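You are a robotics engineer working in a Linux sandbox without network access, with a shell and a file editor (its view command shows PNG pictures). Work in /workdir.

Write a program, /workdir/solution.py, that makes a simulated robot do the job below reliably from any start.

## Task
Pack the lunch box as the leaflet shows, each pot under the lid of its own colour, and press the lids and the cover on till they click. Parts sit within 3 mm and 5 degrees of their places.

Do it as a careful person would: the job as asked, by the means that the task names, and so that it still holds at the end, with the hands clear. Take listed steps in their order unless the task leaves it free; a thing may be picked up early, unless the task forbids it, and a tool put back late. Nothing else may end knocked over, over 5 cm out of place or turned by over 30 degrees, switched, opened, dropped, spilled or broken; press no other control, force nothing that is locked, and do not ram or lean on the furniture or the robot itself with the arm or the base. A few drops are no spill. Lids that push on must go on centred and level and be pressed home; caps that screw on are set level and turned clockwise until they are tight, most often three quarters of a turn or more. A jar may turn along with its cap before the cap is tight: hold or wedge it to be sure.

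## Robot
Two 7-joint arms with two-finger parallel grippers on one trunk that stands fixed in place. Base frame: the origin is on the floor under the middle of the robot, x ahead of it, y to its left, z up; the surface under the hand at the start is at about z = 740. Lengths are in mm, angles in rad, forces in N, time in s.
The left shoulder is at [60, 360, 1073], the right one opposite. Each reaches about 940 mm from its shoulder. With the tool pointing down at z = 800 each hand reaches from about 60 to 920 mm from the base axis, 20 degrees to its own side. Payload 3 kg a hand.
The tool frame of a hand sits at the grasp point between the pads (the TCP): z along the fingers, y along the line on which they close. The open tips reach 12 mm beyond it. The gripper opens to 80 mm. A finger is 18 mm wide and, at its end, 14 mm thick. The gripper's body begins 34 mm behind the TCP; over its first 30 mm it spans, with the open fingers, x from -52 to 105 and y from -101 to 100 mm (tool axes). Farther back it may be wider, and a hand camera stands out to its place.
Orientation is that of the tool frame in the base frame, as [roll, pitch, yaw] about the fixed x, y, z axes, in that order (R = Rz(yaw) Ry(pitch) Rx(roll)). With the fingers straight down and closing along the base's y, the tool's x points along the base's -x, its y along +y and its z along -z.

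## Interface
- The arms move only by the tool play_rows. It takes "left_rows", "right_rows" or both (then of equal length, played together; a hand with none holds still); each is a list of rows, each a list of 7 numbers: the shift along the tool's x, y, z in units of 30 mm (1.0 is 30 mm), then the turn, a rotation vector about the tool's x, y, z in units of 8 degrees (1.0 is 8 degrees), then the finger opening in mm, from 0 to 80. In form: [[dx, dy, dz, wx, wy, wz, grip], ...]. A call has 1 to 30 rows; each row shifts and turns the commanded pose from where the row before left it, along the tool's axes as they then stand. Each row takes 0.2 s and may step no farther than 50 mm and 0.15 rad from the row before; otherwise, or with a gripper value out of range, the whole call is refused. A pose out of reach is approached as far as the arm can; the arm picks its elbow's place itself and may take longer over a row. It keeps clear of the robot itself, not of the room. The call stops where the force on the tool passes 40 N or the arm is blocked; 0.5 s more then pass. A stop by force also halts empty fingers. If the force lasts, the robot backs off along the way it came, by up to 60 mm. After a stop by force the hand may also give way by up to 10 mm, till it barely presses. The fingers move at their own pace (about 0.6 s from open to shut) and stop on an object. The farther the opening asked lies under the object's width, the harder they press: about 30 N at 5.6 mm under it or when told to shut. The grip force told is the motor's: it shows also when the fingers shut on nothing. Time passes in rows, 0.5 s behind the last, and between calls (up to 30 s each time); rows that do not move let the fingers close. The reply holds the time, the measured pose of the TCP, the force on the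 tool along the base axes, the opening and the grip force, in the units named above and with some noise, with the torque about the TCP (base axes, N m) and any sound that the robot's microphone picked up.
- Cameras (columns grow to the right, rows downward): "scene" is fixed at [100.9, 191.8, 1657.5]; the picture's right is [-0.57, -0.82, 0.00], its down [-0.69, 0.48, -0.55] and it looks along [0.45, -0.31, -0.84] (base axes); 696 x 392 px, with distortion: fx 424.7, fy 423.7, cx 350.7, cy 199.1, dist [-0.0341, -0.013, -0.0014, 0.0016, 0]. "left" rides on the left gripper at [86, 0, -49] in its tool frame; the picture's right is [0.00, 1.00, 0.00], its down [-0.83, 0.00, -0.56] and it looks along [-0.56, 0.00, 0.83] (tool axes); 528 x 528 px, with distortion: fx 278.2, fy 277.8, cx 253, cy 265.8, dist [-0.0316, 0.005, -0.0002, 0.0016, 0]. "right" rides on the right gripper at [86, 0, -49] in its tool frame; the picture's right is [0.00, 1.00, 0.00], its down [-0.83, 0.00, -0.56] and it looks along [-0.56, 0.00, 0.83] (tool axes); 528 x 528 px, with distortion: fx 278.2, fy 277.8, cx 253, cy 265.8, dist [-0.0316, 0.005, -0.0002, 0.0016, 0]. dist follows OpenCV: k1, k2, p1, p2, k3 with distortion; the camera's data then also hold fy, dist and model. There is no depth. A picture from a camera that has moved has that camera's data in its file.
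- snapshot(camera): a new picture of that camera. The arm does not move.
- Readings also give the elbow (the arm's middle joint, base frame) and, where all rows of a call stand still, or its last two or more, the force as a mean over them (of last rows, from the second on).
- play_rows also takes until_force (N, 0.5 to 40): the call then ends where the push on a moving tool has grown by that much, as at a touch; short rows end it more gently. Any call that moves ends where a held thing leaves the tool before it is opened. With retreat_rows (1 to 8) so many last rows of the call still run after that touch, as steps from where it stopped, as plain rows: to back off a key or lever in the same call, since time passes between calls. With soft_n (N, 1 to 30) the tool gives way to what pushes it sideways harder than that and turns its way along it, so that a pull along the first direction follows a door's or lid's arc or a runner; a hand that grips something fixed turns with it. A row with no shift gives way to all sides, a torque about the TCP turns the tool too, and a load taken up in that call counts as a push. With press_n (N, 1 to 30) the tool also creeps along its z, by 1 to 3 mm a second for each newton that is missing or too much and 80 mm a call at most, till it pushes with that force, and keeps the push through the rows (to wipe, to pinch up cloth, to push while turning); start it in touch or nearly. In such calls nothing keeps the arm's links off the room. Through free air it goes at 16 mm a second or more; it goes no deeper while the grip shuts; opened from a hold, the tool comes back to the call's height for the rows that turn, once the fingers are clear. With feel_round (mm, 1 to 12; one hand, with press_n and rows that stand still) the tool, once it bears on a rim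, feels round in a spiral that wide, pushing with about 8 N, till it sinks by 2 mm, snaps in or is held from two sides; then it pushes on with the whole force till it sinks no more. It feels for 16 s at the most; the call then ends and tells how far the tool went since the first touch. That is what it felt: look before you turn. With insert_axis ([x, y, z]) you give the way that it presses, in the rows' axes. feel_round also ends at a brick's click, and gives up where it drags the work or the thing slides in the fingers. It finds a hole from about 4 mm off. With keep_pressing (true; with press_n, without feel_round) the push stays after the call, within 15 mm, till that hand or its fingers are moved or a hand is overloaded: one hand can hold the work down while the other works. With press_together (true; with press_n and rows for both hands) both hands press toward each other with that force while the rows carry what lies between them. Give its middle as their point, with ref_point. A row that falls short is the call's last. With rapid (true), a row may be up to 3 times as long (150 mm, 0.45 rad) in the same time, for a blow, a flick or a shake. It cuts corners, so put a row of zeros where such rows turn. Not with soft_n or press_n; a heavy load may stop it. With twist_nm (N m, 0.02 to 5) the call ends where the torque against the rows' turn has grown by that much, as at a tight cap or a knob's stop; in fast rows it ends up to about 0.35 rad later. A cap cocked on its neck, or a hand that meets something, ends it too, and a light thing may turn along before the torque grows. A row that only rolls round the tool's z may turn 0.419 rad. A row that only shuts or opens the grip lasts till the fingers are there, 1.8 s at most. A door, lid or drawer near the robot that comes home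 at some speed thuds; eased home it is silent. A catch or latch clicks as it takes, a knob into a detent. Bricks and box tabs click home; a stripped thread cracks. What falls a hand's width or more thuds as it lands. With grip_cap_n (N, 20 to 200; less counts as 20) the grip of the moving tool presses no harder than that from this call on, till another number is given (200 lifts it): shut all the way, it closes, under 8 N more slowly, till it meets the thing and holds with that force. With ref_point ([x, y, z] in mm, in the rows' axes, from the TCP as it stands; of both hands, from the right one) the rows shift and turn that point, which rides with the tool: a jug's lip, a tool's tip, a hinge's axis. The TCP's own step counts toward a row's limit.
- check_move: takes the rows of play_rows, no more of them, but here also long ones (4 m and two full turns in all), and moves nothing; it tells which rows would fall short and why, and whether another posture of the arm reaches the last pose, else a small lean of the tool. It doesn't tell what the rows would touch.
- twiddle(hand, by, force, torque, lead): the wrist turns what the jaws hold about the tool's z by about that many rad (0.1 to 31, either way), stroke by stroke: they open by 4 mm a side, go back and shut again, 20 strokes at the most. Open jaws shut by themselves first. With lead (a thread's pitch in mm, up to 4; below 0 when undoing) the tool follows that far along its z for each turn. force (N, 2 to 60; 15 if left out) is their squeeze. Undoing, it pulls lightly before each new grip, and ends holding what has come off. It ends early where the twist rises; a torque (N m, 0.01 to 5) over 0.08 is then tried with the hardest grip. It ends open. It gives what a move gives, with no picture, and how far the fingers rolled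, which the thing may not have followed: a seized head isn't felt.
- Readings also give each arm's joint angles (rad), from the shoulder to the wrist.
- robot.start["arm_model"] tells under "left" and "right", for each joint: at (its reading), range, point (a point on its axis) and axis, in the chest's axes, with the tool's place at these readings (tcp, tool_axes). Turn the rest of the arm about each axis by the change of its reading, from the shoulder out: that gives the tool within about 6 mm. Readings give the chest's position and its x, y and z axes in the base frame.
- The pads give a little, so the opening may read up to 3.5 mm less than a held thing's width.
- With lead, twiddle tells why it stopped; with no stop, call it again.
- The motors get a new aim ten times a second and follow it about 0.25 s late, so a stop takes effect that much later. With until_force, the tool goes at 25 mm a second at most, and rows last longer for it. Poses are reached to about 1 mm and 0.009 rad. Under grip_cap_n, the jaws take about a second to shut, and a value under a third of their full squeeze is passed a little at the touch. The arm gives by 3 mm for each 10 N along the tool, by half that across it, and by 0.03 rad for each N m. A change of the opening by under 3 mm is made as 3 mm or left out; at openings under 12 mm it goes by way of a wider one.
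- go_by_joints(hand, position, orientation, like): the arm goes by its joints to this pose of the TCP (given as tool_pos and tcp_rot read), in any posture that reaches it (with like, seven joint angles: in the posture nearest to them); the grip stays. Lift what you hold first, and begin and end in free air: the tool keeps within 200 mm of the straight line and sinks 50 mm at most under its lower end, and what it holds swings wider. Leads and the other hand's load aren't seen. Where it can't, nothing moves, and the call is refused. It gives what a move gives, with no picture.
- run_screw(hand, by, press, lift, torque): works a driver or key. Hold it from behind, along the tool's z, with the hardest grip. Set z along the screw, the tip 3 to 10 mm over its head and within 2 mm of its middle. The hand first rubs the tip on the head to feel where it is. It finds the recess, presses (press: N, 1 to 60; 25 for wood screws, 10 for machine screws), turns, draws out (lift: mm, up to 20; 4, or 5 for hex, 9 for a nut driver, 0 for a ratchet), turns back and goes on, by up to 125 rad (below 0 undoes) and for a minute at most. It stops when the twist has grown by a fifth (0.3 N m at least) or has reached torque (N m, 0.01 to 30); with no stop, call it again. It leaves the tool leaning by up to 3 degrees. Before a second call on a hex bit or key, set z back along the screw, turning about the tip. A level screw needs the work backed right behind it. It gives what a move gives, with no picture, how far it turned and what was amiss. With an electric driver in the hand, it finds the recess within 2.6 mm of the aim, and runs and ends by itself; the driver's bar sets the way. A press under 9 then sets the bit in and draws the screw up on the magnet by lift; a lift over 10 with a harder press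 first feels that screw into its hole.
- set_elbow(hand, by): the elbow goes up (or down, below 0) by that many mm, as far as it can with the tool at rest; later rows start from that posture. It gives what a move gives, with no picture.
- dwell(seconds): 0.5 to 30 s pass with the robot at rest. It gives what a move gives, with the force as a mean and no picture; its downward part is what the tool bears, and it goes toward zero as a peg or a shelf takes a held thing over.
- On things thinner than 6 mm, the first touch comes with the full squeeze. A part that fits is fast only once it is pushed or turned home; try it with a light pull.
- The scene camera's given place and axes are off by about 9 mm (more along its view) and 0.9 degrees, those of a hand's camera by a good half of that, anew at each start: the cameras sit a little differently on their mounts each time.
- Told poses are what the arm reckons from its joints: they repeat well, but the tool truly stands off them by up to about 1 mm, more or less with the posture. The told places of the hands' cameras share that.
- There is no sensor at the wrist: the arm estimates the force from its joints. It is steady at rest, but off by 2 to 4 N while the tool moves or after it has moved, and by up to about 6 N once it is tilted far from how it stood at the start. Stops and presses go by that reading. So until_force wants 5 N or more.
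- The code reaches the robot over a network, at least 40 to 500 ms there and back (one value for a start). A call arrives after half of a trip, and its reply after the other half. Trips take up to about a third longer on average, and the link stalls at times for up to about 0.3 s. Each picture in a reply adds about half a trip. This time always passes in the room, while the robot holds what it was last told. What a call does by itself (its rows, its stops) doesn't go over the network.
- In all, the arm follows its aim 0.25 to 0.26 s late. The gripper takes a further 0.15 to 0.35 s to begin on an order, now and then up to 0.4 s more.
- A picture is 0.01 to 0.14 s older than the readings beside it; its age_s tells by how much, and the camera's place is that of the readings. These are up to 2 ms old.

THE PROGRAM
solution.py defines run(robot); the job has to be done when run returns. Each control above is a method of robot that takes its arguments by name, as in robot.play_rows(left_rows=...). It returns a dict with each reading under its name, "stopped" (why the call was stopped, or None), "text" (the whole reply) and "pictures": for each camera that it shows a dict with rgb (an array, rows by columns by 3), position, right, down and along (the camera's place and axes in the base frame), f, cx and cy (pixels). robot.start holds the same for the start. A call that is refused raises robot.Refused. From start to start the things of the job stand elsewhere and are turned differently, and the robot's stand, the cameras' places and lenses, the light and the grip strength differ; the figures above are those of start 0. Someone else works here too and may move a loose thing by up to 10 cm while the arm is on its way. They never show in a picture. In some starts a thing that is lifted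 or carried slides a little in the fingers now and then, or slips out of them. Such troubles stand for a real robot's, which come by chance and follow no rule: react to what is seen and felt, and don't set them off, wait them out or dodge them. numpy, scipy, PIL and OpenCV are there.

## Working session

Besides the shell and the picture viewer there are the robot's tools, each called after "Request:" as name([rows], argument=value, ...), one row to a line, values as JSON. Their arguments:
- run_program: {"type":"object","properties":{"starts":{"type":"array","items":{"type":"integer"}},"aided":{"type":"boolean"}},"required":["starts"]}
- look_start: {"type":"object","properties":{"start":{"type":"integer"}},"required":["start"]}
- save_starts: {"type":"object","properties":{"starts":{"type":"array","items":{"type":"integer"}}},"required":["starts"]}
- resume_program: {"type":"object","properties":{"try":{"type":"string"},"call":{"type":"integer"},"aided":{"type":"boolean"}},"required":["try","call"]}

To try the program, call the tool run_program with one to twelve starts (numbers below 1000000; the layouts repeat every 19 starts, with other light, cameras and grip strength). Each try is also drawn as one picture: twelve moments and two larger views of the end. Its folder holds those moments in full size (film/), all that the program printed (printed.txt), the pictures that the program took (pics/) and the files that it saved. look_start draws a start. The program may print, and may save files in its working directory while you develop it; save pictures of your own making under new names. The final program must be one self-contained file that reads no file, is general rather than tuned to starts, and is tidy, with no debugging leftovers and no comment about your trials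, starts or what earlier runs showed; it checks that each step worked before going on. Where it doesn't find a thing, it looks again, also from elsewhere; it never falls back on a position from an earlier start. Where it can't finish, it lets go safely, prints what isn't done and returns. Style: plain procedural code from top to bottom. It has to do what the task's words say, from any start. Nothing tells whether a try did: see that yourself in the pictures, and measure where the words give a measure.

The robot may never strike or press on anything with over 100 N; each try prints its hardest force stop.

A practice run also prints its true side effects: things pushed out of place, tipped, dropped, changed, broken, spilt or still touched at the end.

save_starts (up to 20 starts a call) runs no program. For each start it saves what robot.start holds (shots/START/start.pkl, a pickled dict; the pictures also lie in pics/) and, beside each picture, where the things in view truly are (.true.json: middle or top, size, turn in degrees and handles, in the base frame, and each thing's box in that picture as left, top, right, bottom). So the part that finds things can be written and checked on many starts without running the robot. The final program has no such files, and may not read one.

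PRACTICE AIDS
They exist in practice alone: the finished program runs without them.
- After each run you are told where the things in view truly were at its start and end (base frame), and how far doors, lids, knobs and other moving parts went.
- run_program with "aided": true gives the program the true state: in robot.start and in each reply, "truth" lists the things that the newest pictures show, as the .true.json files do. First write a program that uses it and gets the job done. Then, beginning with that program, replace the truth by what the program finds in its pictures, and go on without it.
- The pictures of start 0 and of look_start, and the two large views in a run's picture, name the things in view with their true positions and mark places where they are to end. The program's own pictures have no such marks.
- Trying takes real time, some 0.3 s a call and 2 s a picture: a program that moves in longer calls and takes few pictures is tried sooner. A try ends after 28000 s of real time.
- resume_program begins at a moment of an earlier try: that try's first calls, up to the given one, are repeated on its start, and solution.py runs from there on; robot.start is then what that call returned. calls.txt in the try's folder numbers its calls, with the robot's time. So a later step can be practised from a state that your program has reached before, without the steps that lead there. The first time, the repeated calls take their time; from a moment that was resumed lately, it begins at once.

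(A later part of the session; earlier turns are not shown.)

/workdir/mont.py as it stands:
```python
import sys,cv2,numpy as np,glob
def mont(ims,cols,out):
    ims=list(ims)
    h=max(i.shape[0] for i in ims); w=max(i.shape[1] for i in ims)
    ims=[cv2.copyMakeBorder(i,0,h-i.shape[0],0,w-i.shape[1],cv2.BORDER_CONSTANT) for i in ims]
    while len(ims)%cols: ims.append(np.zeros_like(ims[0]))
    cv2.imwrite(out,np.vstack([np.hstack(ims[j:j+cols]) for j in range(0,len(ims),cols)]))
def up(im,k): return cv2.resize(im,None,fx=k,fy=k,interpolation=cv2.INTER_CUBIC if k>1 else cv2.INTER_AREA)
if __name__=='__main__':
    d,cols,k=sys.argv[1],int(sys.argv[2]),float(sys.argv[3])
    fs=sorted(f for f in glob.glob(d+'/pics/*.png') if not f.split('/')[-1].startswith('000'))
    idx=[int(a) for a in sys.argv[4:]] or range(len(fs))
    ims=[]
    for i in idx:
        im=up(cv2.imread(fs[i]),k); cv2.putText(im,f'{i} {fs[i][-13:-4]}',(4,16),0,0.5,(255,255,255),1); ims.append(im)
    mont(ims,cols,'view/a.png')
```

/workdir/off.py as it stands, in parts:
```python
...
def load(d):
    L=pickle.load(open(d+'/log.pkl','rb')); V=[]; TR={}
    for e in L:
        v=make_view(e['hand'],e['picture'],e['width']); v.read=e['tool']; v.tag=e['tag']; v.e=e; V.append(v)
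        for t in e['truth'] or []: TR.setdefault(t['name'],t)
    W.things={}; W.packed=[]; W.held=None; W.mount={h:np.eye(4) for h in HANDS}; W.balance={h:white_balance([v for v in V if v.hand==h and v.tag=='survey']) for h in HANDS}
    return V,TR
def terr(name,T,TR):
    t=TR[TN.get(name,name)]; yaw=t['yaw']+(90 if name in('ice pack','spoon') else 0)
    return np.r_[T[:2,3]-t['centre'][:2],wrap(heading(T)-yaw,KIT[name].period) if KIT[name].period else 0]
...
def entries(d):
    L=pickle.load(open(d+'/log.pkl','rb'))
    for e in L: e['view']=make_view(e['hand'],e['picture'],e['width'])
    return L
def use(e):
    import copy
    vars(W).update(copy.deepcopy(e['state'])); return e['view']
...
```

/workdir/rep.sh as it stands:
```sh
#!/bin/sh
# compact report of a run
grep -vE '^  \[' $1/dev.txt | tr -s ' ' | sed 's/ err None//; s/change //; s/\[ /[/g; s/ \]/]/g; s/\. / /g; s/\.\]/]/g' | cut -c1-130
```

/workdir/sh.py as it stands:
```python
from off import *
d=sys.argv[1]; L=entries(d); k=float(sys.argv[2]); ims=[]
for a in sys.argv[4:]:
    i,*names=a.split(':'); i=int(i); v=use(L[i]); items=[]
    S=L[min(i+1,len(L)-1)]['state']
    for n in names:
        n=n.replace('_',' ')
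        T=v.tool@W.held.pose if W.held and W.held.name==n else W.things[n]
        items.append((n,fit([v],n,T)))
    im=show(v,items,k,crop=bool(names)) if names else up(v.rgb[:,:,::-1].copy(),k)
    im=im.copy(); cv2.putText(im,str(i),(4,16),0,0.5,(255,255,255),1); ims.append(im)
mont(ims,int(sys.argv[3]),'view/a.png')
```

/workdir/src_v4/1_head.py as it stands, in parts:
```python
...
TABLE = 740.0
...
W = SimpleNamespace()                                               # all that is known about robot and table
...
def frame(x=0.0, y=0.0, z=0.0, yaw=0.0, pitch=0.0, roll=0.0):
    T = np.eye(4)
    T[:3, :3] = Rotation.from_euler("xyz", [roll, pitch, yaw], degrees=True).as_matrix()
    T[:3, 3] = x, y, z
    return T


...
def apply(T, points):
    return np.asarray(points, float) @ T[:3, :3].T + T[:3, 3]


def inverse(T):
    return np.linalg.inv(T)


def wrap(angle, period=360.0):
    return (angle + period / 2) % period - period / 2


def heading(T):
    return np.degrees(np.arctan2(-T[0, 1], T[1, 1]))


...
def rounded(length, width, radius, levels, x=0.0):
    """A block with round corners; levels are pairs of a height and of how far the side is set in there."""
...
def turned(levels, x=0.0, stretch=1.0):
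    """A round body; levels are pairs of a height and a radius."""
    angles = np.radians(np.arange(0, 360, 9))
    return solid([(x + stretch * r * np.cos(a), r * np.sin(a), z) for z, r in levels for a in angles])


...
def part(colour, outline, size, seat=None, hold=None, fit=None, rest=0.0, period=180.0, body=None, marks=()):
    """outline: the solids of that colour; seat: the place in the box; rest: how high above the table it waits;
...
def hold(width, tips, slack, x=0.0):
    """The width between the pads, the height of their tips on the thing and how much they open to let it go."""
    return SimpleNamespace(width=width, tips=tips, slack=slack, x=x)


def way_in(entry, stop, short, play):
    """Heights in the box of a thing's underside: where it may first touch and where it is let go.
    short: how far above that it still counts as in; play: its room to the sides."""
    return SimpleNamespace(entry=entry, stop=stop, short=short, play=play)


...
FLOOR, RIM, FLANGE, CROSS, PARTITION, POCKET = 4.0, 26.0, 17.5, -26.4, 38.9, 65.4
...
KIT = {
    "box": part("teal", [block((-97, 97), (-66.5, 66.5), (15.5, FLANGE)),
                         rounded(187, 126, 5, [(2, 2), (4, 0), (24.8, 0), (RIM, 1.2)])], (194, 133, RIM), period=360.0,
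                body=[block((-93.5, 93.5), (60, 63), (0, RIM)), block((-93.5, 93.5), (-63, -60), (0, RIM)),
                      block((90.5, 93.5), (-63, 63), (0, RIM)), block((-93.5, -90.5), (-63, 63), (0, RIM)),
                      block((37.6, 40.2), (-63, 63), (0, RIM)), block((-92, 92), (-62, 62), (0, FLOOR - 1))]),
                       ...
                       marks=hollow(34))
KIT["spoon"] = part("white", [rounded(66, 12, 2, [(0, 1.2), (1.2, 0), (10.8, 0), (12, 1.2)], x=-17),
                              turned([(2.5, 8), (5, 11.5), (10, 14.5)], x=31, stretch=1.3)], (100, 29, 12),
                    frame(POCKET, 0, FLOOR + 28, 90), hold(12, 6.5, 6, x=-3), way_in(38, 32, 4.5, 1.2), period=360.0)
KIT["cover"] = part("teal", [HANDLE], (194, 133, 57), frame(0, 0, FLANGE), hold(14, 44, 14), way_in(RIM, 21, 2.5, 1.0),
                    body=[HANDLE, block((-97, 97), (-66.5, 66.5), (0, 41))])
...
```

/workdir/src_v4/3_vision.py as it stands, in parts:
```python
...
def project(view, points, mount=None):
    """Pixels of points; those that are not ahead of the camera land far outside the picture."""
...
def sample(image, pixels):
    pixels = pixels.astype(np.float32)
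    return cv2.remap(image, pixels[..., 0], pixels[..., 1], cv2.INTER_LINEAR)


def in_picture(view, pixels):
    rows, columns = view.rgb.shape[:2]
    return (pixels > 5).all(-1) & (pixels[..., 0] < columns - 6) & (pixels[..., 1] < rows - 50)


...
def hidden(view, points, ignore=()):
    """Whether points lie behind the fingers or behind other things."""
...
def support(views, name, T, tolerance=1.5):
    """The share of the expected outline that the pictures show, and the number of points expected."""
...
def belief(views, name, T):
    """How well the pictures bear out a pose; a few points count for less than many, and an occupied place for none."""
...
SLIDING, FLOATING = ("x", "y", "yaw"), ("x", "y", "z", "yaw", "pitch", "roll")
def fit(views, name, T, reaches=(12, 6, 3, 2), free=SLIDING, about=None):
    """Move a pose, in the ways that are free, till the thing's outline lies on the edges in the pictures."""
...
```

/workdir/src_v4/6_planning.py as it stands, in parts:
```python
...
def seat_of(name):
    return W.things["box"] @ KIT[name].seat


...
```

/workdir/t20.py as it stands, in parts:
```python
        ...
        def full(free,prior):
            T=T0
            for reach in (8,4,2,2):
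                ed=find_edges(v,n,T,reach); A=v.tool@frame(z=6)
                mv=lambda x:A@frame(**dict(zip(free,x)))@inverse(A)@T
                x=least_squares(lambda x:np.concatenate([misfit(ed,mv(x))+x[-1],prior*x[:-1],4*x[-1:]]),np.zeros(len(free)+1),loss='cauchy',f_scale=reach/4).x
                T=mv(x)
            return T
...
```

```bash
cd /workdir && ./rep.sh runs/023_start77 | grep -vE '^(PLACED|pressed)' | head -90
```

```text
TAKE white divider right pack cost 7 slant 0/0 w 4 [478 -348 744 79] 
SPOT white divider True 1.00/102 [-0.3 0.1 0 0.1] err [0.3 0.4 0] tilt 0/0
HOLD white divider [0.1 -0.1 0 -0.1] 1.00/151 err [1.2 0.3 0.1] tilt 0/0
SPOT box True 1.00/390 [-0.5 0 0 -0.1] err [1 -0 0] tilt 0/0
white divider short by -0.4
SPOT box True 0.99/424 [-0.1 -0.1 0 0] err [1.2 -0 0] tilt 0/0
TAKE orange divider right pack cost 0 slant 0/0 w 4 [519 -356 744 79] 
SPOT orange divider True 1.00/108 [-0.3 0.3 0 0.1] err [0.5 0.5 0] tilt 0/0
HOLD orange divider [0 -0.2 -0 0.3] 1.00/186 err [1.1 0.8 0.3] tilt 0/0
SPOT box True 0.98/433 [0.4 -0.1 0 0] err [0.8 0.1 0] tilt 0/0
orange divider short by 20.7
HOLD orange divider [-0 -0 0 -0] 1.00/186 err [0.5 0.9 0.4] tilt 0/0
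SPOT box True 0.95/431 [0.2 -0.3 0 0] err [0.7 0.5 0] tilt 0/0
orange divider short by 0.0
SPOT box True 0.98/408 [-0.1 -0.1 0 -0.1] err [0.8 0.5 0] tilt 0/0
TAKE red pot right pack cost 0 slant 0/0 w 49 [393 -180 740 68] 
SPOT red pot True 0.95/135 [-0.4 0.2 0 -0] err [1.2 0.8 0] tilt 0/0
HOLD red pot [0.2 0 -0 0] 1.00/144 err [1.5 0.8 0.4] tilt 0/0
SPOT box True 0.96/309 [-0.6 -0 0 0.1] err [1.4 0.4 0] tilt 0/0
red pot short by 0.3
SPOT box True 0.95/344 [0.3 0.1 0 -0] err [1 0.3 0] tilt 0/0
TAKE yellow pot right pack cost 2 slant 0/0 w 49 [694 49 740 71] 
SPOT yellow pot True 0.92/136 [-0.3 0.2 0 0] err [0.8 0.5 0] tilt 0/0
SLIP yellow pot
FOUND yellow pot pics 32-40 [787 -25 740 23] err [0.4 0.7 0] tilt 0/0 12s
TAKE yellow pot right ferry cost 30 slant 12/12 w 49 [787 -25 740 23] 
SPOT yellow pot True 0.98/148 [0.3 0.3 0 -0] err [0.6 1.1 0] tilt 0/0
TAKE yellow pot right pack cost 0 slant 0/0 w 49 [462 -34 740 90] 
SPOT yellow pot True 0.99/135 [-1.4 -0.4 0 0] err [1.4 0.6 0] tilt 0/0
HOLD yellow pot [0.4 -0.1 0 0] 1.00/142 err [0.7 -0.2 0.7] tilt 0/0
SPOT box True 0.97/282 [-0.3 0.7 0 0] err [1.1 -0.4 0] tilt 0/0
yellow pot short by 0.2
SPOT box True 0.95/341 [0 -0.6 0 -0] err [1.2 0.2 0] tilt 0/0
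TAKE green pot right pack cost 2 slant 0/0 w 49 [495 -134 740 68] 
SPOT green pot True 0.87/134 [-0.3 0.8 0 -0] err [0.5 0.7 0] tilt 0/0
DROP green pot 5 8
FOUND green pot pics 46-54 [655 -62 769 -166] err [-0.1 1 0.6] tilt 90/90 in box 2s
TAKE green pot left ferry cost 38 slant 50/40 w 49 [655 -62 769 -16] 
SPOT green pot False 0.36/80 [0 0 -0 0] err [-0.1 1 0.6] tilt 90/90
FOUND green pot pics 56-64 [495 -94 764 -171] err [0.8 0.3 0.3] tilt 54/54 6s
TAKE green pot left ferry cost 13 slant 30/24 w 49 [495 -94 764 -70] 
SPOT green pot True 0.84/112 [-0.8 1.8 1.1 2.8] err [0.8 1.6 0.3] tilt 54/54
TAKE green pot right pack cost 2 slant 0/0 w 49 [510 -82 740 74] 
SPOT green pot False 0.06/138 [-0 0 0 -0] err [3.1 -13 -13.9] tilt 0/52
FOUND green pot pics 67-75 [514 -83 762 -149] err [0.1 0.5 -0.4] tilt 52/52 4s
TAKE green pot left ferry cost 12 slant 30/22 w 49 [514 -83 762 -65] 
SPOT green pot True 0.48/111 [-2.1 6.3 2.6 9.3] err [0.8 3.9 -0.4] tilt 52/52
TAKE green pot right pack cost 2 slant 0/0 w 49 [510 -82 740 75] 
SPOT green pot False 0.07/136 [-0 0 0 -0] err [1.9 -13 -13.9] tilt 0/51
FOUND green pot pics 78-86 [515 -83 762 118] err [0.1 1.2 -0.1] tilt 51/51 3s
TAKE green pot left ferry cost 12 slant 30/21 w 49 [515 -83 762 -66] 
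SPOT green pot True 0.60/109 [-1.5 5.7 1.9 6.8] err [1.6 4.1 -0.1] tilt 51/51
TAKE green pot right pack cost 2 slant 0/0 w 49 [510 -82 740 75] 
SPOT green pot False 0.04/136 [0 0 0 0] err [-0.9 -15 -13.9] tilt 0/49
FOUND green pot pics 89-97 [517 -81 761 94] err [0.1 1.2 -0.3] tilt 50/49 3s
TAKE green pot left ferry cost 11 slant 30/20 w 49 [517 -81 761 -68] 
SPOT green pot True 0.63/108 [-0.7 7.7 0.8 10.4] err [3 2.8 -0.3] tilt 50/49
TAKE green pot right pack cost 2 slant 0/0 w 49 [510 -82 740 75] 
SPOT green pot False 0.05/137 [0 -0 0 -0] err [5.1 -12 -13.9] tilt 0/49
FOUND green pot pics 100-108 [511 -84 761 -149] err [0.1 0.8 -0.3] tilt 50/49 3s
TAKE green pot left ferry cost 11 slant 30/20 w 49 [511 -84 761 -68] 
SPOT green pot True 0.52/110 [-1.8 -6.6 2.1 -9] err [-3.3 1.9 -0.3] tilt 50/49
TAKE green pot right pack cost 2 slant 0/0 w 49 [510 -82 740 75] 
SPOT green pot False 0.04/136 [-0 0 0 -0] err [5 -9 -14] tilt 0/49
FOUND green pot pics 111-119 [513 -86 761 -147] err [0 0.3 -0.3] tilt 50/49 4s
TAKE green pot left ferry cost 11 slant 30/20 w 49 [513 -86 761 -59] 
SPOT green pot True 0.48/110 [-2 -8 2.3 -11.3] err [-4 0.7 -0.3] tilt 50/49
TAKE green pot right pack cost 2 slant 0/0 w 49 [510 -82 740 75] 
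SPOT green pot False 0.04/138 [0 0 0 -0] err [5.9 -7 -13.9] tilt 0/55
FOUND green pot pics 122-130 [513 -89 763 74] err [0.3 1.2 -0.3] tilt 55/55 5s
TROUBLE the green pot did not go into its place
TAKE blue pot right pack cost 2 slant 0/0 w 49 [581 193 740 91] 
SPOT blue pot True 0.95/80 [0.9 -0.5 0 0] err [0.8 1.6 0] tilt 0/0
TAKE blue pot right pack cost 3 slant 0/0 w 49 [582 194 740 61] 
SPOT blue pot True 1.00/136 [-0.1 -0 0 0] err [0.8 1.5 0] tilt 0/0
HOLD blue pot [-0.1 -0 0 -0] 0.84/142 err [0.8 0.9 -0.3] tilt 0/0
SPOT box False 0.00/281 [0 0 0 0] err [177.2 29.2 0] tilt 0/0
FOUND box pics 134-136 [516 -138 740 121] err [1.2 0.4 0] tilt 0/0 in box 0s
HOLD blue pot [0.3 0 -0 0] 0.99/143 err [0.8 1 0] tilt 0/0
SPOT box True 0.99/293 [0.3 0.4 0 -0.1] err [0.7 0.4 0] tilt 0/0
blue pot short by 7.3
SPOT box True 0.92/318 [-0 -0.1 0 0] err [0.8 0.4 0] tilt 0/0
TAKE red lid right pack cost 0 slant 0/0 w 56 [352 175 740 105] 
SPOT red lid True 0.98/133 [0.3 0.5 0 0] err [0.1 0.9 0] tilt 0/0
HOLD red lid [0.1 -0.1 0 -0] 0.97/131 err [1 0.3 -0.5] tilt 0/0
SPOT box True 1.00/333 [-0.2 0.2 0 -0] err [0.7 0.2 0] tilt 0/0
SPOT red pot True 0.84/146 [2.6 -4.7 0 0] err [0.3 0.9 0] tilt 0/0
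red lid short by -1.3
SPOT box True 0.91/323 [-0.1 0.1 0 0.1] err [0.7 0 0] tilt 0/0
TAKE yellow lid left pack cost 1 slant 0/0 w 56 [736 160 740 -72] 
```

```bash
cd /workdir && ./rep.sh runs/023_start81 | grep -n -i spoon; grep -n "TAKE spoon" -A12 runs/023_start81/dev.txt | grep PIC; cat > t38.py <<'E'
from off import *
import re
for d in sys.argv[1:]:
    L=entries(d); TR={}
    for e in L[:21]:
        for t in e['truth'] or []: TR.setdefault(t['name'],t)
    use(L[21]); T=W.things.get('spoon')
    if T is None: print(d,'none'); continue
    views=[e['view'] for e in L[:9]]; F=fit(views,'spoon',T@frame(yaw=180),(8,5,3))
    print(d[-11:],terr('spoon',T,TR),'belief %.2f flipped %.2f'%(belief(views,'spoon',T),belief(views,'spoon',F)),[ '%.2f/%d'%support([v],'spoon',T,2) for v in views if support([v],'spoon',T,2)[1]],flush=True)
E
python3 t38.py runs/023_start8* runs/023_start90 runs/022_*
```

```text
114:TAKE spoon right pack cost 1 slant 0/0 w 12 [427 -203 740 11] 
115:SPOT spoon True 0.99/149 [0.2 -0.2 0 0.2] err [0.2 -0 0] tilt 0/0
116:HOLD spoon [-0.1 -0.2 -0 -0.2] 0.87/71 err [0.1 -0 -0.6] tilt 0/0
118:spoon short by 0.9
120:PLACED spoon [2.27 -0.11] 0.85/82
121:TAKE spoon right pack cost 1 slant 0/0 w 12 [678 -77 772 -1] 
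122:SPOT spoon True 0.99/106 [0.2 1.1 0 0.2] err [1.6 0.6 -1] tilt 0/0
124:PLACED spoon [-0.76 -0.84] 0.80/87
130:PLACED spoon [-0.6 -0.87] 0.80/89
138:PLACED spoon [-0.7 0.11] 0.96/120
150:PLACED spoon [-1.12 7.43] 0.97/145
151:TAKE spoon right pack cost 1 slant 0/0 w 12 [675 -70 772 11] 
152:SPOT spoon True 0.83/106 [1.9 -0.4 0 0.6] err [0.6 0.5 -3] tilt 0/176
158:PLACED spoon [-5.51 -2.03] 0.72/96
159:TAKE spoon right pack cost 1 slant 0/0 w 12 [671 -79 772 -1] 
160:SPOT spoon True 0.93/105 [1.9 0.4 0 -0.1] err [-2.3 0.3 -1] tilt 0/180
166:PLACED spoon [2.98 -1.43] 0.68/84
167:TAKE spoon right pack cost 1 slant 0/0 w 12 [679 -79 772 -2] 
168:SPOT spoon True 0.85/126 [-5.7 1.5 0 0.1] err [-5.4 0.7 -1] tilt 0/180
174:PLACED spoon [4.37 -1.42] 0.46/82
175:TAKE spoon right pack cost 1 slant 0/0 w 12 [681 -79 772 -2] 
176:SPOT spoon True 0.86/109 [1.7 0.1 0 -0.2] err [0.3 0.2 -2] tilt 0/179
182:PLACED spoon [0.47 -1.08] 0.64/87
190:PLACED spoon [-1.84 -0.61] 0.84/119
191:TAKE spoon right pack cost 1 slant 0/0 w 12 [674 -78 772 -1] 
192:SPOT spoon True 0.88/110 [0.1 0.3 0 0] err [-3.1 0.6 -1] tilt 0/180
198:PLACED spoon [2.91 -1.6] 0.73/82
199:TAKE spoon right pack cost 1 slant 0/0 w 12 [679 -79 772 -2] 
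200:SPOT spoon True 0.85/117 [-3.2 1.4 0 0.1] err [-3.3 0.4 -1] tilt 0/180
673-  [559] PIC 92 take>approach>approach
682-  [567] PIC 93 deliver>insert>sight_seat
703-  [582] PIC 95 take>approach>approach
827-  [676] PIC 112 take>approach>approach
854-  [695] PIC 114 take>approach>approach
883-  [716] PIC 116 take>approach>approach
910-  [735] PIC 118 take>approach>approach
962-  [771] PIC 122 take>approach>approach
988-  [789] PIC 124 take>approach>approach
023_start81 [ 0.    0.06 -0.25] belief 0.67 flipped 0.36 ['1.00/21', '0.84/68', '1.00/66']
023_start83 [ 1.15 -1.47 -0.18] belief 0.76 flipped 0.44 ['0.98/63', '1.00/66', '1.00/64']
023_start85 [ 0.54  1.08 -0.3 ] belief 0.74 flipped 0.40 ['0.98/62', '0.98/66', '1.00/51']
023_start86 [1.08 0.25 0.02] belief 0.66 flipped 0.34 ['0.95/64', '1.00/64']
023_start88 [ 0.12 -0.26 -0.26] belief 0.81 flipped 0.39 ['1.00/62', '0.98/59', '0.99/81', '0.88/42', '1.00/44']
023_start89 [1.29 0.   0.15] belief 0.74 flipped 0.40 ['0.93/58', '1.00/59', '1.00/66']
023_start90 [ 0.98  0.38 -0.34] belief 0.80 flipped 0.43 ['1.00/19', '0.98/57', '1.00/69', '1.00/57', '1.00/37']
022_start22 [ 1.58 -0.75  0.13] belief 0.74 flipped 0.40 ['0.98/62', '1.00/61', '1.00/42', '0.92/12']
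022_start32 [ 1.32 -0.41  0.22] belief 0.76 flipped 0.36 ['1.00/59', '1.00/60', '1.00/66']
022_start49 [1.3  0.35 0.05] belief 0.80 flipped 0.44 ['0.98/59', '1.00/61', '0.95/39', '0.95/56', '0.97/65']
022_start53 [-0.57 -0.68 -0.4 ] belief 0.75 flipped 0.42 ['0.98/59', '0.98/60', '0.97/74']
022_start54 [-0.56  0.89  0.17] belief 0.69 flipped 0.36 ['1.00/65', '1.00/66']
022_start55 [-0.75  1.1   0.46] belief 0.68 flipped 0.31 ['0.93/61', '1.00/61', '0.96/23']
022_start57 [ 1.46 -0.09 -0.53] belief 0.74 flipped 0.38 ['1.00/46', '0.96/56', '0.99/84']
022_start59 [-1.32  0.25 -0.16] belief 0.72 flipped 0.32 ['1.00/17', '1.00/65', '1.00/69']
022_start60 [ 0.17 -0.07  0.13] belief 0.72 flipped 0.42 ['0.92/61', '1.00/60', '1.00/41', '1.00/14']
022_start61 [-0.14 -0.54  0.65] belief 0.76 flipped 0.37 ['0.86/35', '1.00/73', '0.95/43', '1.00/6', '0.96/76', '0.77/60']
022_start63 [ 2.07 -0.93  0.26] belief 0.67 flipped 0.41 ['0.71/59', '0.92/64', '1.00/66']
022_start65 [0.69 0.75 0.23] belief 0.80 flipped 0.41 ['0.96/49', '0.93/58', '0.99/76', '0.99/76', '0.88/60']
```

```bash
cd /workdir && ./rep.sh runs/023_start81 | sed -n '130,153p'; grep -n "PIC 11[01]" -B14 runs/023_start81/dev.txt | cut -c1-170 | tail -45; python3 sh.py runs/023_start81 1 3 110 111 125
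```

```text
PLACED spoon [-0.6 -0.87] 0.80/89
TAKE yellow lid right pack cost 2 slant 0/0 w 56 [709 -18 777 43] 
SPOT yellow lid True 0.95/91 [0.3 0.2 0 -0] err [-0.4 0.5 -0] tilt 0/0
SPOT box True 0.93/231 [0.1 -0.2 0 0] err [-0.3 0.1 0] tilt 0/0
PLACED red lid [-1.18 -0.04] 0.98/61
PLACED yellow lid [-0.1 1.16] 1.00/76
PLACED green lid [-0.23 -0.33] 0.90/62
PLACED blue lid [0.09 -0.9] 0.99/106
PLACED spoon [-0.7 0.11] 0.96/120
TAKE cover right pack cost 0 slant 0/0 w 14 [769 -261 740 83] 
SPOT cover True 0.99/112 [-3.2 -1.7 0 -0.1] err [-1 1.5 0.5] tilt 0/0
DROP cover 2 10
FOUND cover pics 101-109 [727 -182 761 81] err [-1.2 -0.1 0.1] tilt 11/11 4s
TAKE cover right ferry cost 6 slant 0/11 w 14 [727 -182 761 81] 
SPOT cover True 0.97/113 [0.3 -0.1 -0 -0] err [-1 0.1 0.1] tilt 11/11
SPOT box True 0.93/234 [-0.3 -0.4 0 0] err [-0.7 0.4 0] tilt 0/0
PLACED red lid [-0.98 -0.13] 1.00/61
PLACED yellow lid [-0.13 1.09] 0.99/87
PLACED green lid [-0.44 -0.23] 0.87/62
PLACED blue lid [0.01 -0.86] 0.90/86
PLACED spoon [-1.12 7.43] 0.97/145
TAKE spoon right pack cost 1 slant 0/0 w 12 [675 -70 772 11] 
SPOT spoon True 0.83/106 [1.9 -0.4 0 0.6] err [0.6 0.5 -3] tilt 0/176
SPOT box True 0.90/192 [0.2 0.8 0 -0.1] err [0.2 0.2 0] tilt 0/0
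785-  [644] circle>travel>move r n=16 pos [ 729.1 -190.4  908. ] F [ 1.  -1.8 -2. ] w 79.6 0.1
786-  [645] PIC 106 search>inspect>circle
787-  [646] circle>travel>move r n=13 pos [ 729.2 -190.4  907.7] F [ 0.6 -0.5 -2.8] w 79.6 0.0
788-  [647] PIC 107 search>inspect>circle
789-  [648] circle>travel>move r n=5 pos [ 718.7 -146.7  908.2] F [ 1.9 -3.4 -0.3] w 79.6 0.0
790-  [649] circle>travel>move r n=2 pos [ 718.4 -146.8  898.5] F [ 1.4 -2.7 -0.6] w 79.6 0.0
791-  [650] PIC 108 search>inspect>circle
792-  [651] circle>travel>move r n=2 pos [ 718.3 -147.   908.1] F [ 1.6 -1.9 -0.9] w 79.6 0.1
793-  [652] circle>travel>move r n=16 pos [ 729.3 -190.6  908. ] F [ 1.3 -2.3 -1. ] w 79.6 0.0
794-  [653] PIC 109 search>inspect>circle
795-FOUND cover pics 101-109 [ 727. -182.  761.   81.] err [-1.2 -0.1  0.1] tilt 11/11  4s
796-TAKE cover right ferry cost 6 slant 0/11 w 14 [ 727. -182.  761.   81.] 
797-  [654] approach>travel>move r n=17 pos [ 732.2 -192.4  907.7] F [ 0.3  1.  -1.4] w 22.4 0.0
798-  [655] approach>travel>move r n=3 pos [ 732.2 -193.4  862.4] F [ 2.7  0.1 -1.4] w 22.4 0.0
799:  [656] PIC 110 take>approach>approach
--
803-  [659] deliver>take>line_up r n=4 pos [ 731.3 -192.4  838.1] F [ 1.2 -0.9 -0.8] w 22.4 0.1
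804-  [660] deliver>take>lower r n=6 pos [ 730.3 -193.2  821.2] F [ 1.4  0.4 -1.7] w 22.4 0.0
805-  [661] take>shut_on>set_grip r n=3 pos [ 730.2 -193.2  821.4] F [ 1.3  0.5 -1.5] w 13.5 38.3
806-  [662] deliver>rise>move r n=7 pos [ 729.8 -192.4  845.2] F [ 0.9 -0.3 -4.1] w 13.5 39.3
807-  [663] set_aside>travel>move r n=3 pos [ 729.8 -192.2  876.2] F [ 1.6  0.3 -3.8] w 13.5 39.4
808-  [664] set_aside>travel>move r n=13 pos [437.1  14.7 877.1] F [ 2.4 -1.4 -2.9] w 13.5 39.0
809-  [665] set_aside>travel>move r n=3 pos [437.4  14.2 821.3] F [ 1.4  0.1 -3.8] w 13.5 39.0
810-  [666] set_aside>line_up>move r n=2 pos [437.5  14.2 823.1] F [ 1.8  0.2 -4.5] w 13.5 39.3
811-  [667] deliver>set_aside>line_up r n=4 pos [437.4  14.9 813.5] F [ 2.3 -0.5 -3.8] w 13.5 38.9
812-  [668] deliver>set_aside>lower r n=10 pos [438.1  15.3 801.8] F [ 2.  -0.9 -0.3] w 13.5 39.5 stopped in row 10 (right hand): the force on the tool changed by as much
813-  [669] set_aside>let_go>set_grip r n=3 pos [438.1  15.2 801.8] F [ 2.4 -0.9 -2.1] w 28.5 0.0
814-  [670] let_go>rise>move r n=7 pos [437.5  14.9 823.5] F [ 1.2 -0.4 -2.1] w 28.5 0.0
815-  [671] look_at_box>travel>move r n=2 pos [437.3  14.6 844.8] F [ 1.5 -0.7 -2.4] w 80.0 0.1
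816-  [672] look_at_box>travel>move r n=10 pos [677.6 -14.1 845.2] F [ 1.8  0.5 -2.8] w 80.0 0.1
817:  [673] PIC 111 deliver>tidy>look_at_box
```

View /workdir/view/a.png

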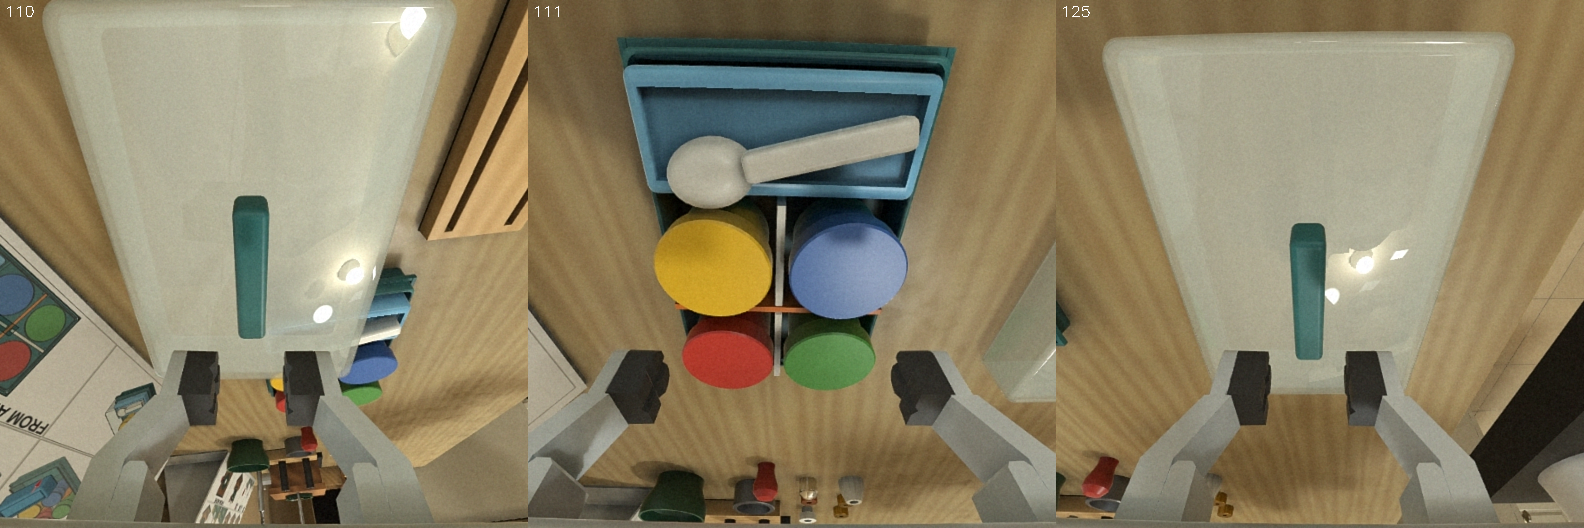

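```bash
cd /workdir && grep -n "PIC 55 " -B4 -A16 runs/023_start77/dev.txt | cut -c1-190; cat > sh2.py <<'E'
import sys,cv2,glob
from mont import mont
d=sys.argv[1]; fs=sorted(glob.glob(d+'/pics/*.png')); print(len(fs),fs[:3])
E
python3 sh2.py runs/023_start77; ls -la runs/023_start77; python3 sh.py runs/023_start77 1 3 49 51 55 59 61 65
```

```text
297-  [255] take_turn>park>move r n=30 pos [ 400.1 -558.3 1018.9] F [ 1.2  4.  -0.1] w 79.8 0.1
298-  [256] take_turn>park>move r n=3 pos [ 380.8 -599.7 1018.7] F [ 0.2  2.6 -0.3] w 79.8 0.1
299-  [257] approach>travel>move l n=23 pos [ 622.6  -53.6 1021.3] F [-1.5  0.3 -1.5] w 57.0 0.1
300-  [258] approach>travel>move l n=8 pos [623.  -53.6 831.3] F [-0.3  1.8 -1.6] w 57.0 0.1
301:  [259] PIC 55 take>approach>approach
302-SPOT green pot False 0.36/80 change [ 0.  0. -0.  0.] err [-0.1  1.   0.6] tilt 90/90
303-  [260] take>line_up>move l n=3 pos [623.3 -53.3 817. ] F [1.8 1.5 0.2] w 57.0 0.0
304-  [261] deliver>take>line_up l n=4 pos [623.  -53.8 807.2] F [ 0.1  1.  -2.3] w 57.0 0.0
305-  [262] deliver>take>line_up l n=4 pos [623.1 -53.8 807.4] F [ 0.5  1.3 -1.5] w 57.0 0.0
306-  [263] deliver>take>line_up l n=4 pos [624.4 -53.8 806.6] F [ 0.1  1.1 -1. ] w 57.0 0.0
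307-  [264] deliver>take>lower l n=12 pos [624.6 -53.3 773.5] F [ 1.1  0.7 -2.1] w 57.0 0.0
308-  [265] take>shut_on>set_grip l n=3 pos [624.4 -53.  773.6] F [ 1.5  1.7 -1.6] w 49.8 42.6
309-  [266] deliver>rise>move l n=7 pos [624.6 -53.  797.5] F [-1.5  1.8 -3.5] w 49.8 43.2
310-  [267] set_aside>travel>move l n=3 pos [624.5 -53.2 841.3] F [ 1.8  0.3 -4.1] w 49.8 43.2
311-  [268] set_aside>travel>move l n=20 pos [483.6 -84.2 841.6] F [ 0.  3. -1.] w 48.3 43.0
312-  [269] set_aside>travel>move l n=3 pos [484.1 -84.3 799.7] F [-1.3  2.6 -0.6] w 48.3 43.0
313-  [270] set_aside>line_up>move l n=2 pos [484.  -84.1 801.8] F [-2.2  2.5 -0.2] w 48.3 43.0
314-  [271] deliver>set_aside>line_up l n=4 pos [484.7 -83.1 796.7] F [-1.7  4.2  2.1] w 48.3 43.4 stopped in row 4 (left hand): the force on the tool changed by as much as was asked; the co
315-  [272] deliver>set_aside>lower l n=14 pos [485.  -82.5 796.2] F [-0.7  3.9  1. ] w 48.3 42.7 stopped in row 5 (left hand): the force on the tool changed by as much as was asked; the com
316-  [273] set_aside>let_go>set_grip l n=3 pos [484.4 -83.2 796.2] F [-0.3  3.7  0.1] w 55.2 0.1
317-  [274] let_go>rise>move l n=11 pos [484.4 -83.5 834. ] F [-0.3  1.4 -0.7] w 55.2 0.1
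565 ['runs/023_start77/pics/000_left.png', 'runs/023_start77/pics/000_right.png', 'runs/023_start77/pics/000_scene.png']
total 479924
drwxr-xr-x  4 agent agent      4096 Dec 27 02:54 .
drwxr-xr-x 63 agent agent      4096 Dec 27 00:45 ..
-rw-r--r--  1 agent agent     81102 Jan  1  1970 calls.txt
-rw-r--r--  1 agent agent    381212 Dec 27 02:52 dev.txt
drwxr-xr-x  2 agent agent      4096 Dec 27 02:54 film
-rw-r--r--  1 agent agent   1432160 Jan  1  1970 film.png
-rw-r--r--  1 agent agent 474457004 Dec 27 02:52 log.pkl
drwxr-xr-x  2 agent agent     36864 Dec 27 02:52 pics
-rw-r--r--  1 agent agent         0 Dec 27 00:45 printed.txt
-rw-r--r--  1 agent agent     79862 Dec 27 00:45 solution.py
-rw-r--r--  1 agent agent  14936161 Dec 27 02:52 states.pkl
```

View /workdir/view/a.png

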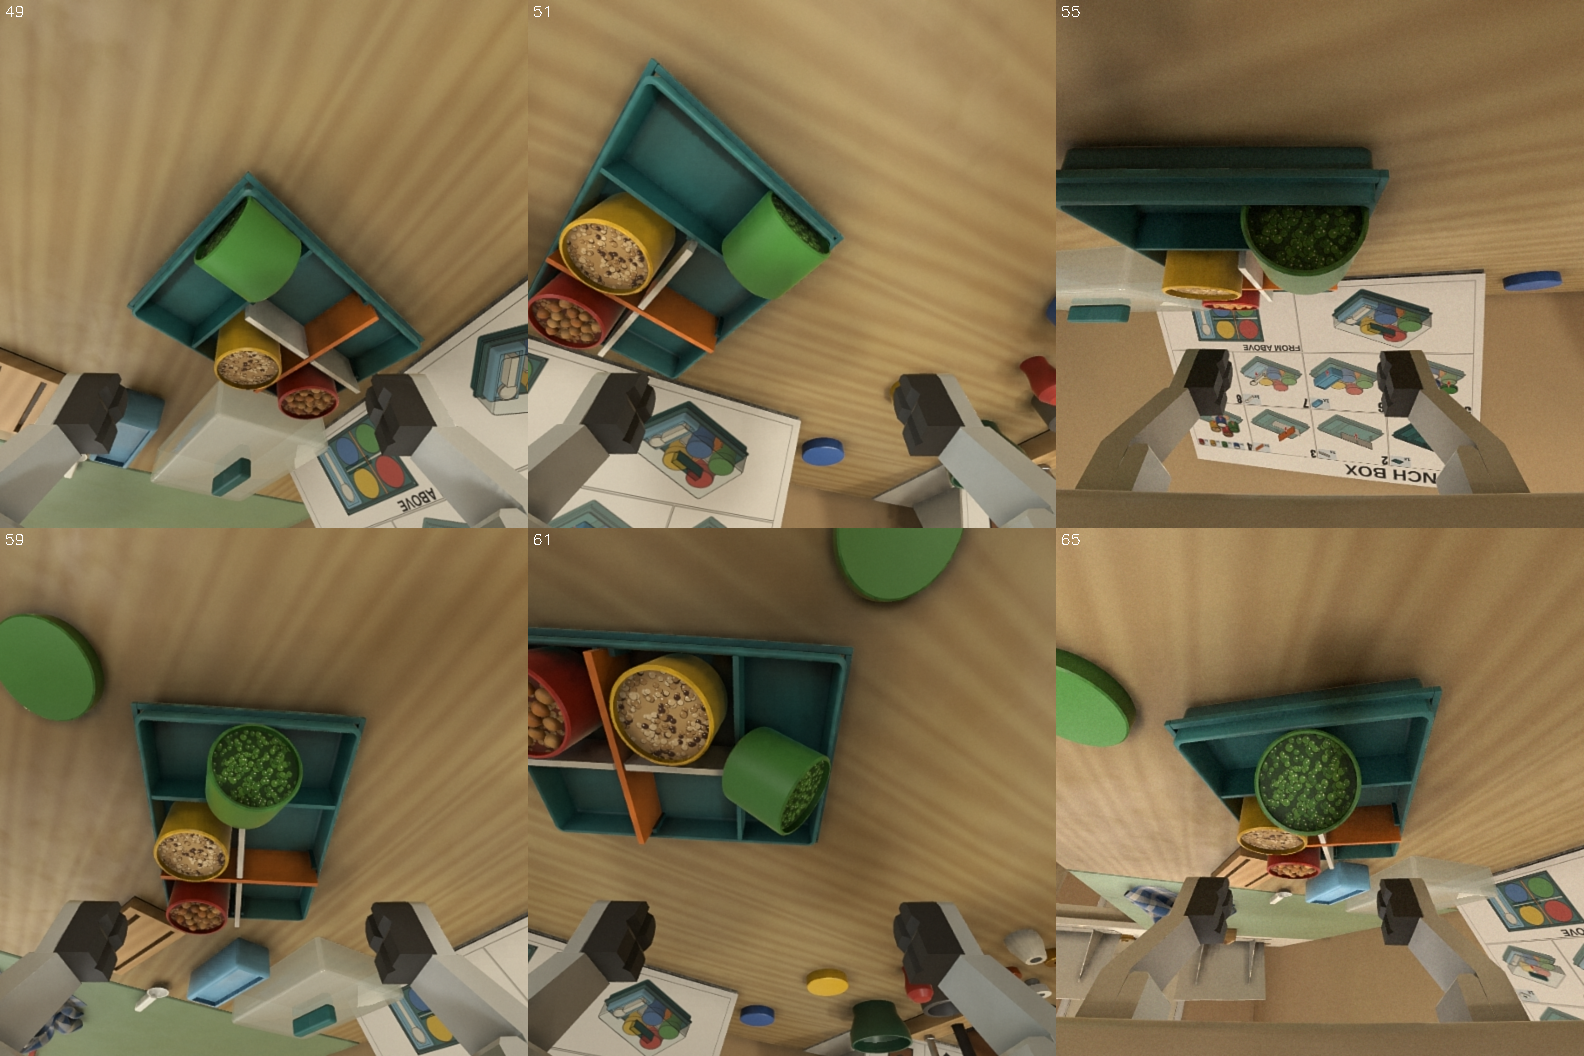

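```bash
cd /workdir && rm -rf runs/023_start77/pics; python3 - <<'E'
import pickle
L=pickle.load(open('runs/023_start77/log.pkl','rb'))[:90]; pickle.dump(L,open('runs/023_start77/log.pkl','wb'))
E
df -h . | tail -1; cat > t39.py <<'E'
from off import *
R=[]
for d in sys.argv[1:]:
    L=entries(d); TR={}; row=[]
    for i,e in enumerate(L):
        for t in e['truth'] or []: TR[t['name']]=t
        st=e['state']
        if 'spoon' in st['packed'] and 'look_at_box' in e['tag'] and 'cover' not in st['packed'] and TR['picnic spoon'].get('tilt',0)<5:
            v=use(e); W.things['box']=fit([v],'box',W.things['box'])
            T=fit([v],'spoon',W.things['spoon'],(8,4,2,2)); F=fit([v],'spoon',T,(3,2,2),SLIDING+('z',))
            I=fit([v],'ice pack',W.things['ice pack'],(6,4,2,2))
            tb=frame(*TR['lunch box']['centre'][:2],TABLE,heading(W.things['box']))
            true=apply(inverse(tb@KIT['spoon'].seat),TR['picnic spoon']['centre'])[:2]
            ti=apply(inverse(tb@KIT['spoon'].seat),TR['ice pack']['centre'])[:2]
            mine=(inverse(seat_of('spoon'))@T)[:2,3]; mi=(inverse(seat_of('spoon'))@I)[:2,3]
            a=wrap(heading(v.tool)-heading(T))
            print(d[-7:],i,v.hand[0],'view %4.0f'%a,'true',true.round(1),'mine',mine.round(1),'z %.1f'%(F[2,3]-T[2,3]),(inverse(seat_of('spoon'))@F)[:2,3].round(1),'ice',ti.round(1),mi.round(1)); R.append(np.r_[a,mine-true,mi-ti])
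R=np.array(R)
for lo,hi in((-45,45),(135,181),(45,135)):
    r=R[(abs(R[:,0])>=lo)&(abs(R[:,0])<hi)]
    if len(r): print(lo,len(r),r[:,1:].mean(0),r[:,1:].std(0))
E
python3 t39.py runs/022_* runs/023_start{83,85,86,88,89,90} | awk 'NR%2==1 || NF<12'
```

```text
/dev/vda        252G  6.1G   76G   8% /
start22 58 r view  180 true [ 0.2 -1.1] mine [-1.1 -0.7] z 2.0 [-0.   0.3] ice [ 1.2 -0.8] [-0.2 -0.1]
start32 69 r view    0 true [-0.8  0.2] mine [ 0.9 -0.5] z 0.8 [ 0.4 -0.2] ice [-0.7  1.2] [-0.6  0.4]
start49 69 r view  180 true [ 0.2 -0.6] mine [ 0.2 -0.5] z 2.3 [1.3 0.7] ice [1.2 0.4] [0.8 0.5]
start49 72 r view   45 true [ 0.1 -0.6] mine [ 1.5 -0.3] z 1.3 [ 0.4 -0.2] ice [1.1 0.4] [1.  0.5]
start53 56 r view   -0 true [1.1 0.4] mine [ 2.  -0.6] z 0.2 [ 1.8 -0.5] ice [0.1 0.4] [-0.4  0.4]
start53 59 r view   -0 true [-0.9  1.4] mine [0.5 0. ] z 0.1 [0.5 0.1] ice [0.1 0.4] [-0.5  0.4]
start54 61 r view    0 true [-0.9  0.4] mine [ 0.3 -0.3] z 0.5 [-0.1 -0.2] ice [-0.9  0.4] [0.1 0.2]
start55 69 r view -180 true [-1.3  1.9] mine [-1.4  0.3] z 3.0 [0.1 1.7] ice [-0.6  0.6] [-0.4  0.1]
start57 69 r view -180 true [-0.2 -0.7] mine [-0.6 -0.8] z 2.4 [0.6 0.3] ice [ 0.6 -0. ] [ 0.4 -0.6]
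start59 66 r view  180 true [-0.9  0.4] mine [-0.3 -0.9] z 2.8 [1.1 0.7] ice [ 0.1 -0.6] [ 0.4 -0.3]
start59 69 r view   46 true [-0.9  0.4] mine [ 1.  -0.1] z 0.6 [ 0.4 -0.1] ice [ 0.1 -0.6] [ 0.4 -0.2]
start60 68 r view -180 true [-0.9  0.6] mine [-1.4 -0.5] z 1.8 [-0.5  0.3] ice [ 0.3 -0.1] [ 0.2 -0.3]
start61 72 l view   96 true [0.7 0.4] mine [-0.1  0.3] z -0.7 [0.1 0.4] ice [0.7 0.4] [ 1.8 -0.6]
start61 80 r view -103 true [0.2 0.4] mine [ 0.6 -3.1] z 3.4 [0.  1.3] ice [0.2 0.4] [-0.2 -0.2]
start63 57 r view   -0 true [-0.1  0.4] mine [ 1.2 -0.6] z 1.5 [-0.3  0.3] ice [-0.1  0.4] [-0.3  0. ]
start65 60 r view  180 true [ 0.1 -0.8] mine [-0.9 -1. ] z 2.1 [0.1 0. ] ice [ 1.3 -1.5] [ 0.3 -1.3]
start83 135 r view  180 true [-0.5 -1. ] mine [-1.  -1.7] z 2.0 [-0.1 -0.6] ice [ 0.5 -0.9] [ 0.2 -0.4]
start83 138 r view -180 true [0.4 0.1] mine [-0.2 -0.8] z 1.9 [0.6 0.2] ice [ 0.5 -0.9] [ 0.5 -0.3]
start85 101 r view   -0 true [-1.4 -0.1] mine [ 0.4 -0.8] z 1.2 [-0.4 -0.3] ice [-0.3  0.8] [ 0.5 -0.2]
start85 105 r view    0 true [-2.3  1.1] mine [-0.6 -0.2] z 1.1 [-1.4  0.4] ice [-0.3  0.8] [0.5 0.1]
start86 106 r view   -0 true [-0.5 -0.4] mine [ 0.9 -1.4] z 1.2 [ 0.  -0.7] ice [-0.5 -0.4] [ 0.6 -0.7]
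start86 129 r view  132 true [-0.5 -0.4] mine [-0.6 -0.5] z 1.5 [-0.4 -0.6] ice [-0.5 -0.4] [ 1.9 -0.5]
start88 91 r view    0 true [-0.1 -0.1] mine [ 1.2 -0.6] z 1.4 [-0.2  0.2] ice [ 0.9 -0.2] [ 0.3 -0.1]
start88 95 r view   45 true [-0.1 -0.1] mine [1.1 0.4] z 0.8 [0.5 0.4] ice [ 0.9 -0.2] [0.5 0.2]
start89 97 r view   -0 true [-1.8 -0.7] mine [-0.5 -2.6] z 1.0 [-1.2 -2.1] ice [-0.7  0.2] [-1.2 -0.9]
start89 100 r view    0 true [-0.5 -0.8] mine [ 0.5 -1.5] z 0.7 [-0.1 -1.2] ice [-0.4  0.2] [-0.6 -0.7]
start89 114 r view    0 true [-0.7 -0.8] mine [ 0.3 -2. ] z 0.9 [-0.4 -1.5] ice [-0.6  0.2] [-0.9 -0.6]
start90 102 r view    0 true [-0.5  1.5] mine [ 0.1 -0.1] z 0.6 [-0.4  0.2] ice [-0.5  1.5] [-0.3  1.1]
start90 105 r view  -45 true [-0.6  1.5] mine [ 1.3 -2. ] z 4.9 [-1.9  3.8] ice [-0.6  1.5] [-0.7  1. ]
start90 118 r view   75 true [-1.2 -0.4] mine [-0.9 -0.2] z 0.6 [-1.1 -0.2] ice [-0.6  1.5] [-0.4  1.4]
start90 122 r view    0 true [-1.  -0.4] mine [-0.1 -1.8] z 1.0 [-0.9 -1.3] ice [0.5 1.2] [-0.3  0.8]
start90 126 r view    0 true [-1.1 -0.4] mine [-0.4 -1.5] z 0.9 [-1.  -1.1] ice [0.5 1.2] [-0.2  1. ]
-45 35 [ 1.37 -1.15  0.06 -0.48] [0.62 0.64 0.6  0.35]
135 18 [-0.48 -0.55 -0.39  0.13] [0.59 0.65 0.53 0.44]
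```

```bash
cd /workdir && python3 - <<'E'
def sub(f,a,b):
    s=open(f).read(); assert s.count(a)==1,(f,a,s.count(a)); open(f,'w').write(s.replace(a,b))
sub('src/1_head.py','''KIT["spoon"] = part("white", [rounded(66, 12, 2, [(0, 1.2), (1.2, 0), (10.8, 0), (12, 1.2)], x=-17),
                              turned([(2.5, 8), (5, 11.5), (10, 14.5)], x=31, stretch=1.3)], (100, 29, 12),
                    frame(POCKET, 0, FLOOR + 28, 90), hold(12, 6.5, 6, x=-3), way_in(38, 32, 4.5, 1.2), period=360.0)
''','''KIT["spoon"] = part("white", [rounded(66, 12, 2, [(0, 1.2), (1.2, 0), (10.8, 0), (12, 1.2)], x=-16.5),
                              turned([(2.5, 8), (5, 11.5), (10, 14.5)], x=31.5, stretch=1.3)], (100, 29, 12),
                    frame(POCKET, 0, FLOOR + 29, 90), hold(12, 6.5, 6, x=-3), way_in(38, 32.5, 4, 1.2), period=360.0)
''')
E
cat > t40.py <<'E'
from off import *
ims=[]
def prof(v,T):
    im=cv2.GaussianBlur(v.rgb.astype(np.float32),(3,3),0); out=[]
    for a in np.radians(range(-120,121,30)):
        r=np.linspace(0.4,1.1,15); p=np.c_[31.5+18.85*r*np.cos(a),14.5*r*np.sin(a),np.full(15,10)]
        P=apply(T,p)
        if in_picture(v,project(v,P)).all() and not hidden(v,P,ignore=('spoon',)).any(): out.append(sample(im,project(v,P)[None])[0].mean(1))
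    return np.array(out)
for d,idx in (('023_start81',(92,94,111,113,117,121,123)),('023_start83',(127,129,131,135)),('023_start85',(91,93,101)),('023_start86',(96,98,106)),('022_start61',(60,62,68)),('022_start54',(57,60))):
    L=entries('runs/'+d); TR={}
    for i,e in enumerate(L):
        for t in e['truth'] or []: TR[t['name']]=t
        if i not in idx: continue
        v=use(e); j=i
        while 'spoon' not in L[j]['state']['things']: j+=1
        W.things['spoon']=L[j]['state']['things']['spoon']
        T=fit([v],'spoon',W.things['spoon'],(12,8,4,2,2)); P=prof(v,T)
        c=project(v,apply(T,(31.5,0,10))).astype(int); ims.append(up(np.pad(v.rgb,((60,60),(60,60),(0,0)))[c[1]:c[1]+120,c[0]:c[0]+120,::-1].copy(),2))
        if len(P): print(d,i,TR['picnic spoon'].get('tilt',0),len(P),(100*P/P[:,:1]).mean(0).round().astype(int))
mont(ims,8,'view/a.png')
E
python3 t40.py
```

```text
023_start81 92 0 7 [100  98  97  95  94  93  92  91  90  93 109 121 106  76  66]
023_start81 94 0 7 [100 101 103 105 106 106 107 108 109 111 124 137 119  80  67]
023_start81 111 176 9 [100 102 105 105 102 101 102 104 103 103 104 103 101  95  93]
023_start81 113 180 9 [100  99  99  98  97  96  94  91  84  82  82  82  79  71  61]
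023_start81 117 179 7 [100  99  99  98  97  95  92  88  83  82  82  78  69  62  58]
023_start81 121 180 9 [100 101 101 100  99  98  96  94  91  87  77  57  34  25  28]
023_start81 123 180 7 [100 100 100 100 100  98  96  92  82  71  68  67  64  62  60]
023_start83 127 0 9 [100  99  99  98  99  99 100 101 102 110 128 133 110  80  71]
023_start83 129 0 9 [100  98  97  96  95  95  95  95  95 100 117 123  96  65  57]
023_start83 131 0 9 [100  98  95  93  90  89  89  90  90  92 107 115  88  54  50]
023_start83 135 0 9 [100  99  97  96  95  94  93  93  93  94 106 120 104  56  50]
023_start85 91 0 9 [100  98  97  96  95  94  93  93  94  96 108 113  84  53  49]
023_start85 93 0 9 [100  99  96  94  92  90  89  88  88  90 104 109  78  45  43]
023_start85 101 0 7 [100  98  97  96  95  95  95  94  94  96 108 118  96  64  63]
023_start86 96 0 9 [100  98  96  95  94  93  92  91  91  95 109 111  76  37  30]
023_start86 98 0 9 [100  99  97  96  96  95  95  95  95 100 110 110  86  57  47]
023_start86 106 0 7 [100  98  98  97  97  96  96  96  96 100 113 121 102  72  64]
022_start61 60 0 9 [100  98  96  94  93  93  92  92  92  96 106 107  90  66  54]
022_start61 62 0 9 [100  97  95  92  90  88  87  86  86  89 101 104  78  48  41]
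022_start61 68 0 9 [100  99  98  97  95  94  94  93  93  95 111 117  80  48  50]
022_start54 57 0 8 [100 100  99  99  99  99  98  98  99 105 113 112  95  74  63]
022_start54 60 0 8 [100 100 102 103 104 105 106 108 111 120 132 134 118  94  82]
```

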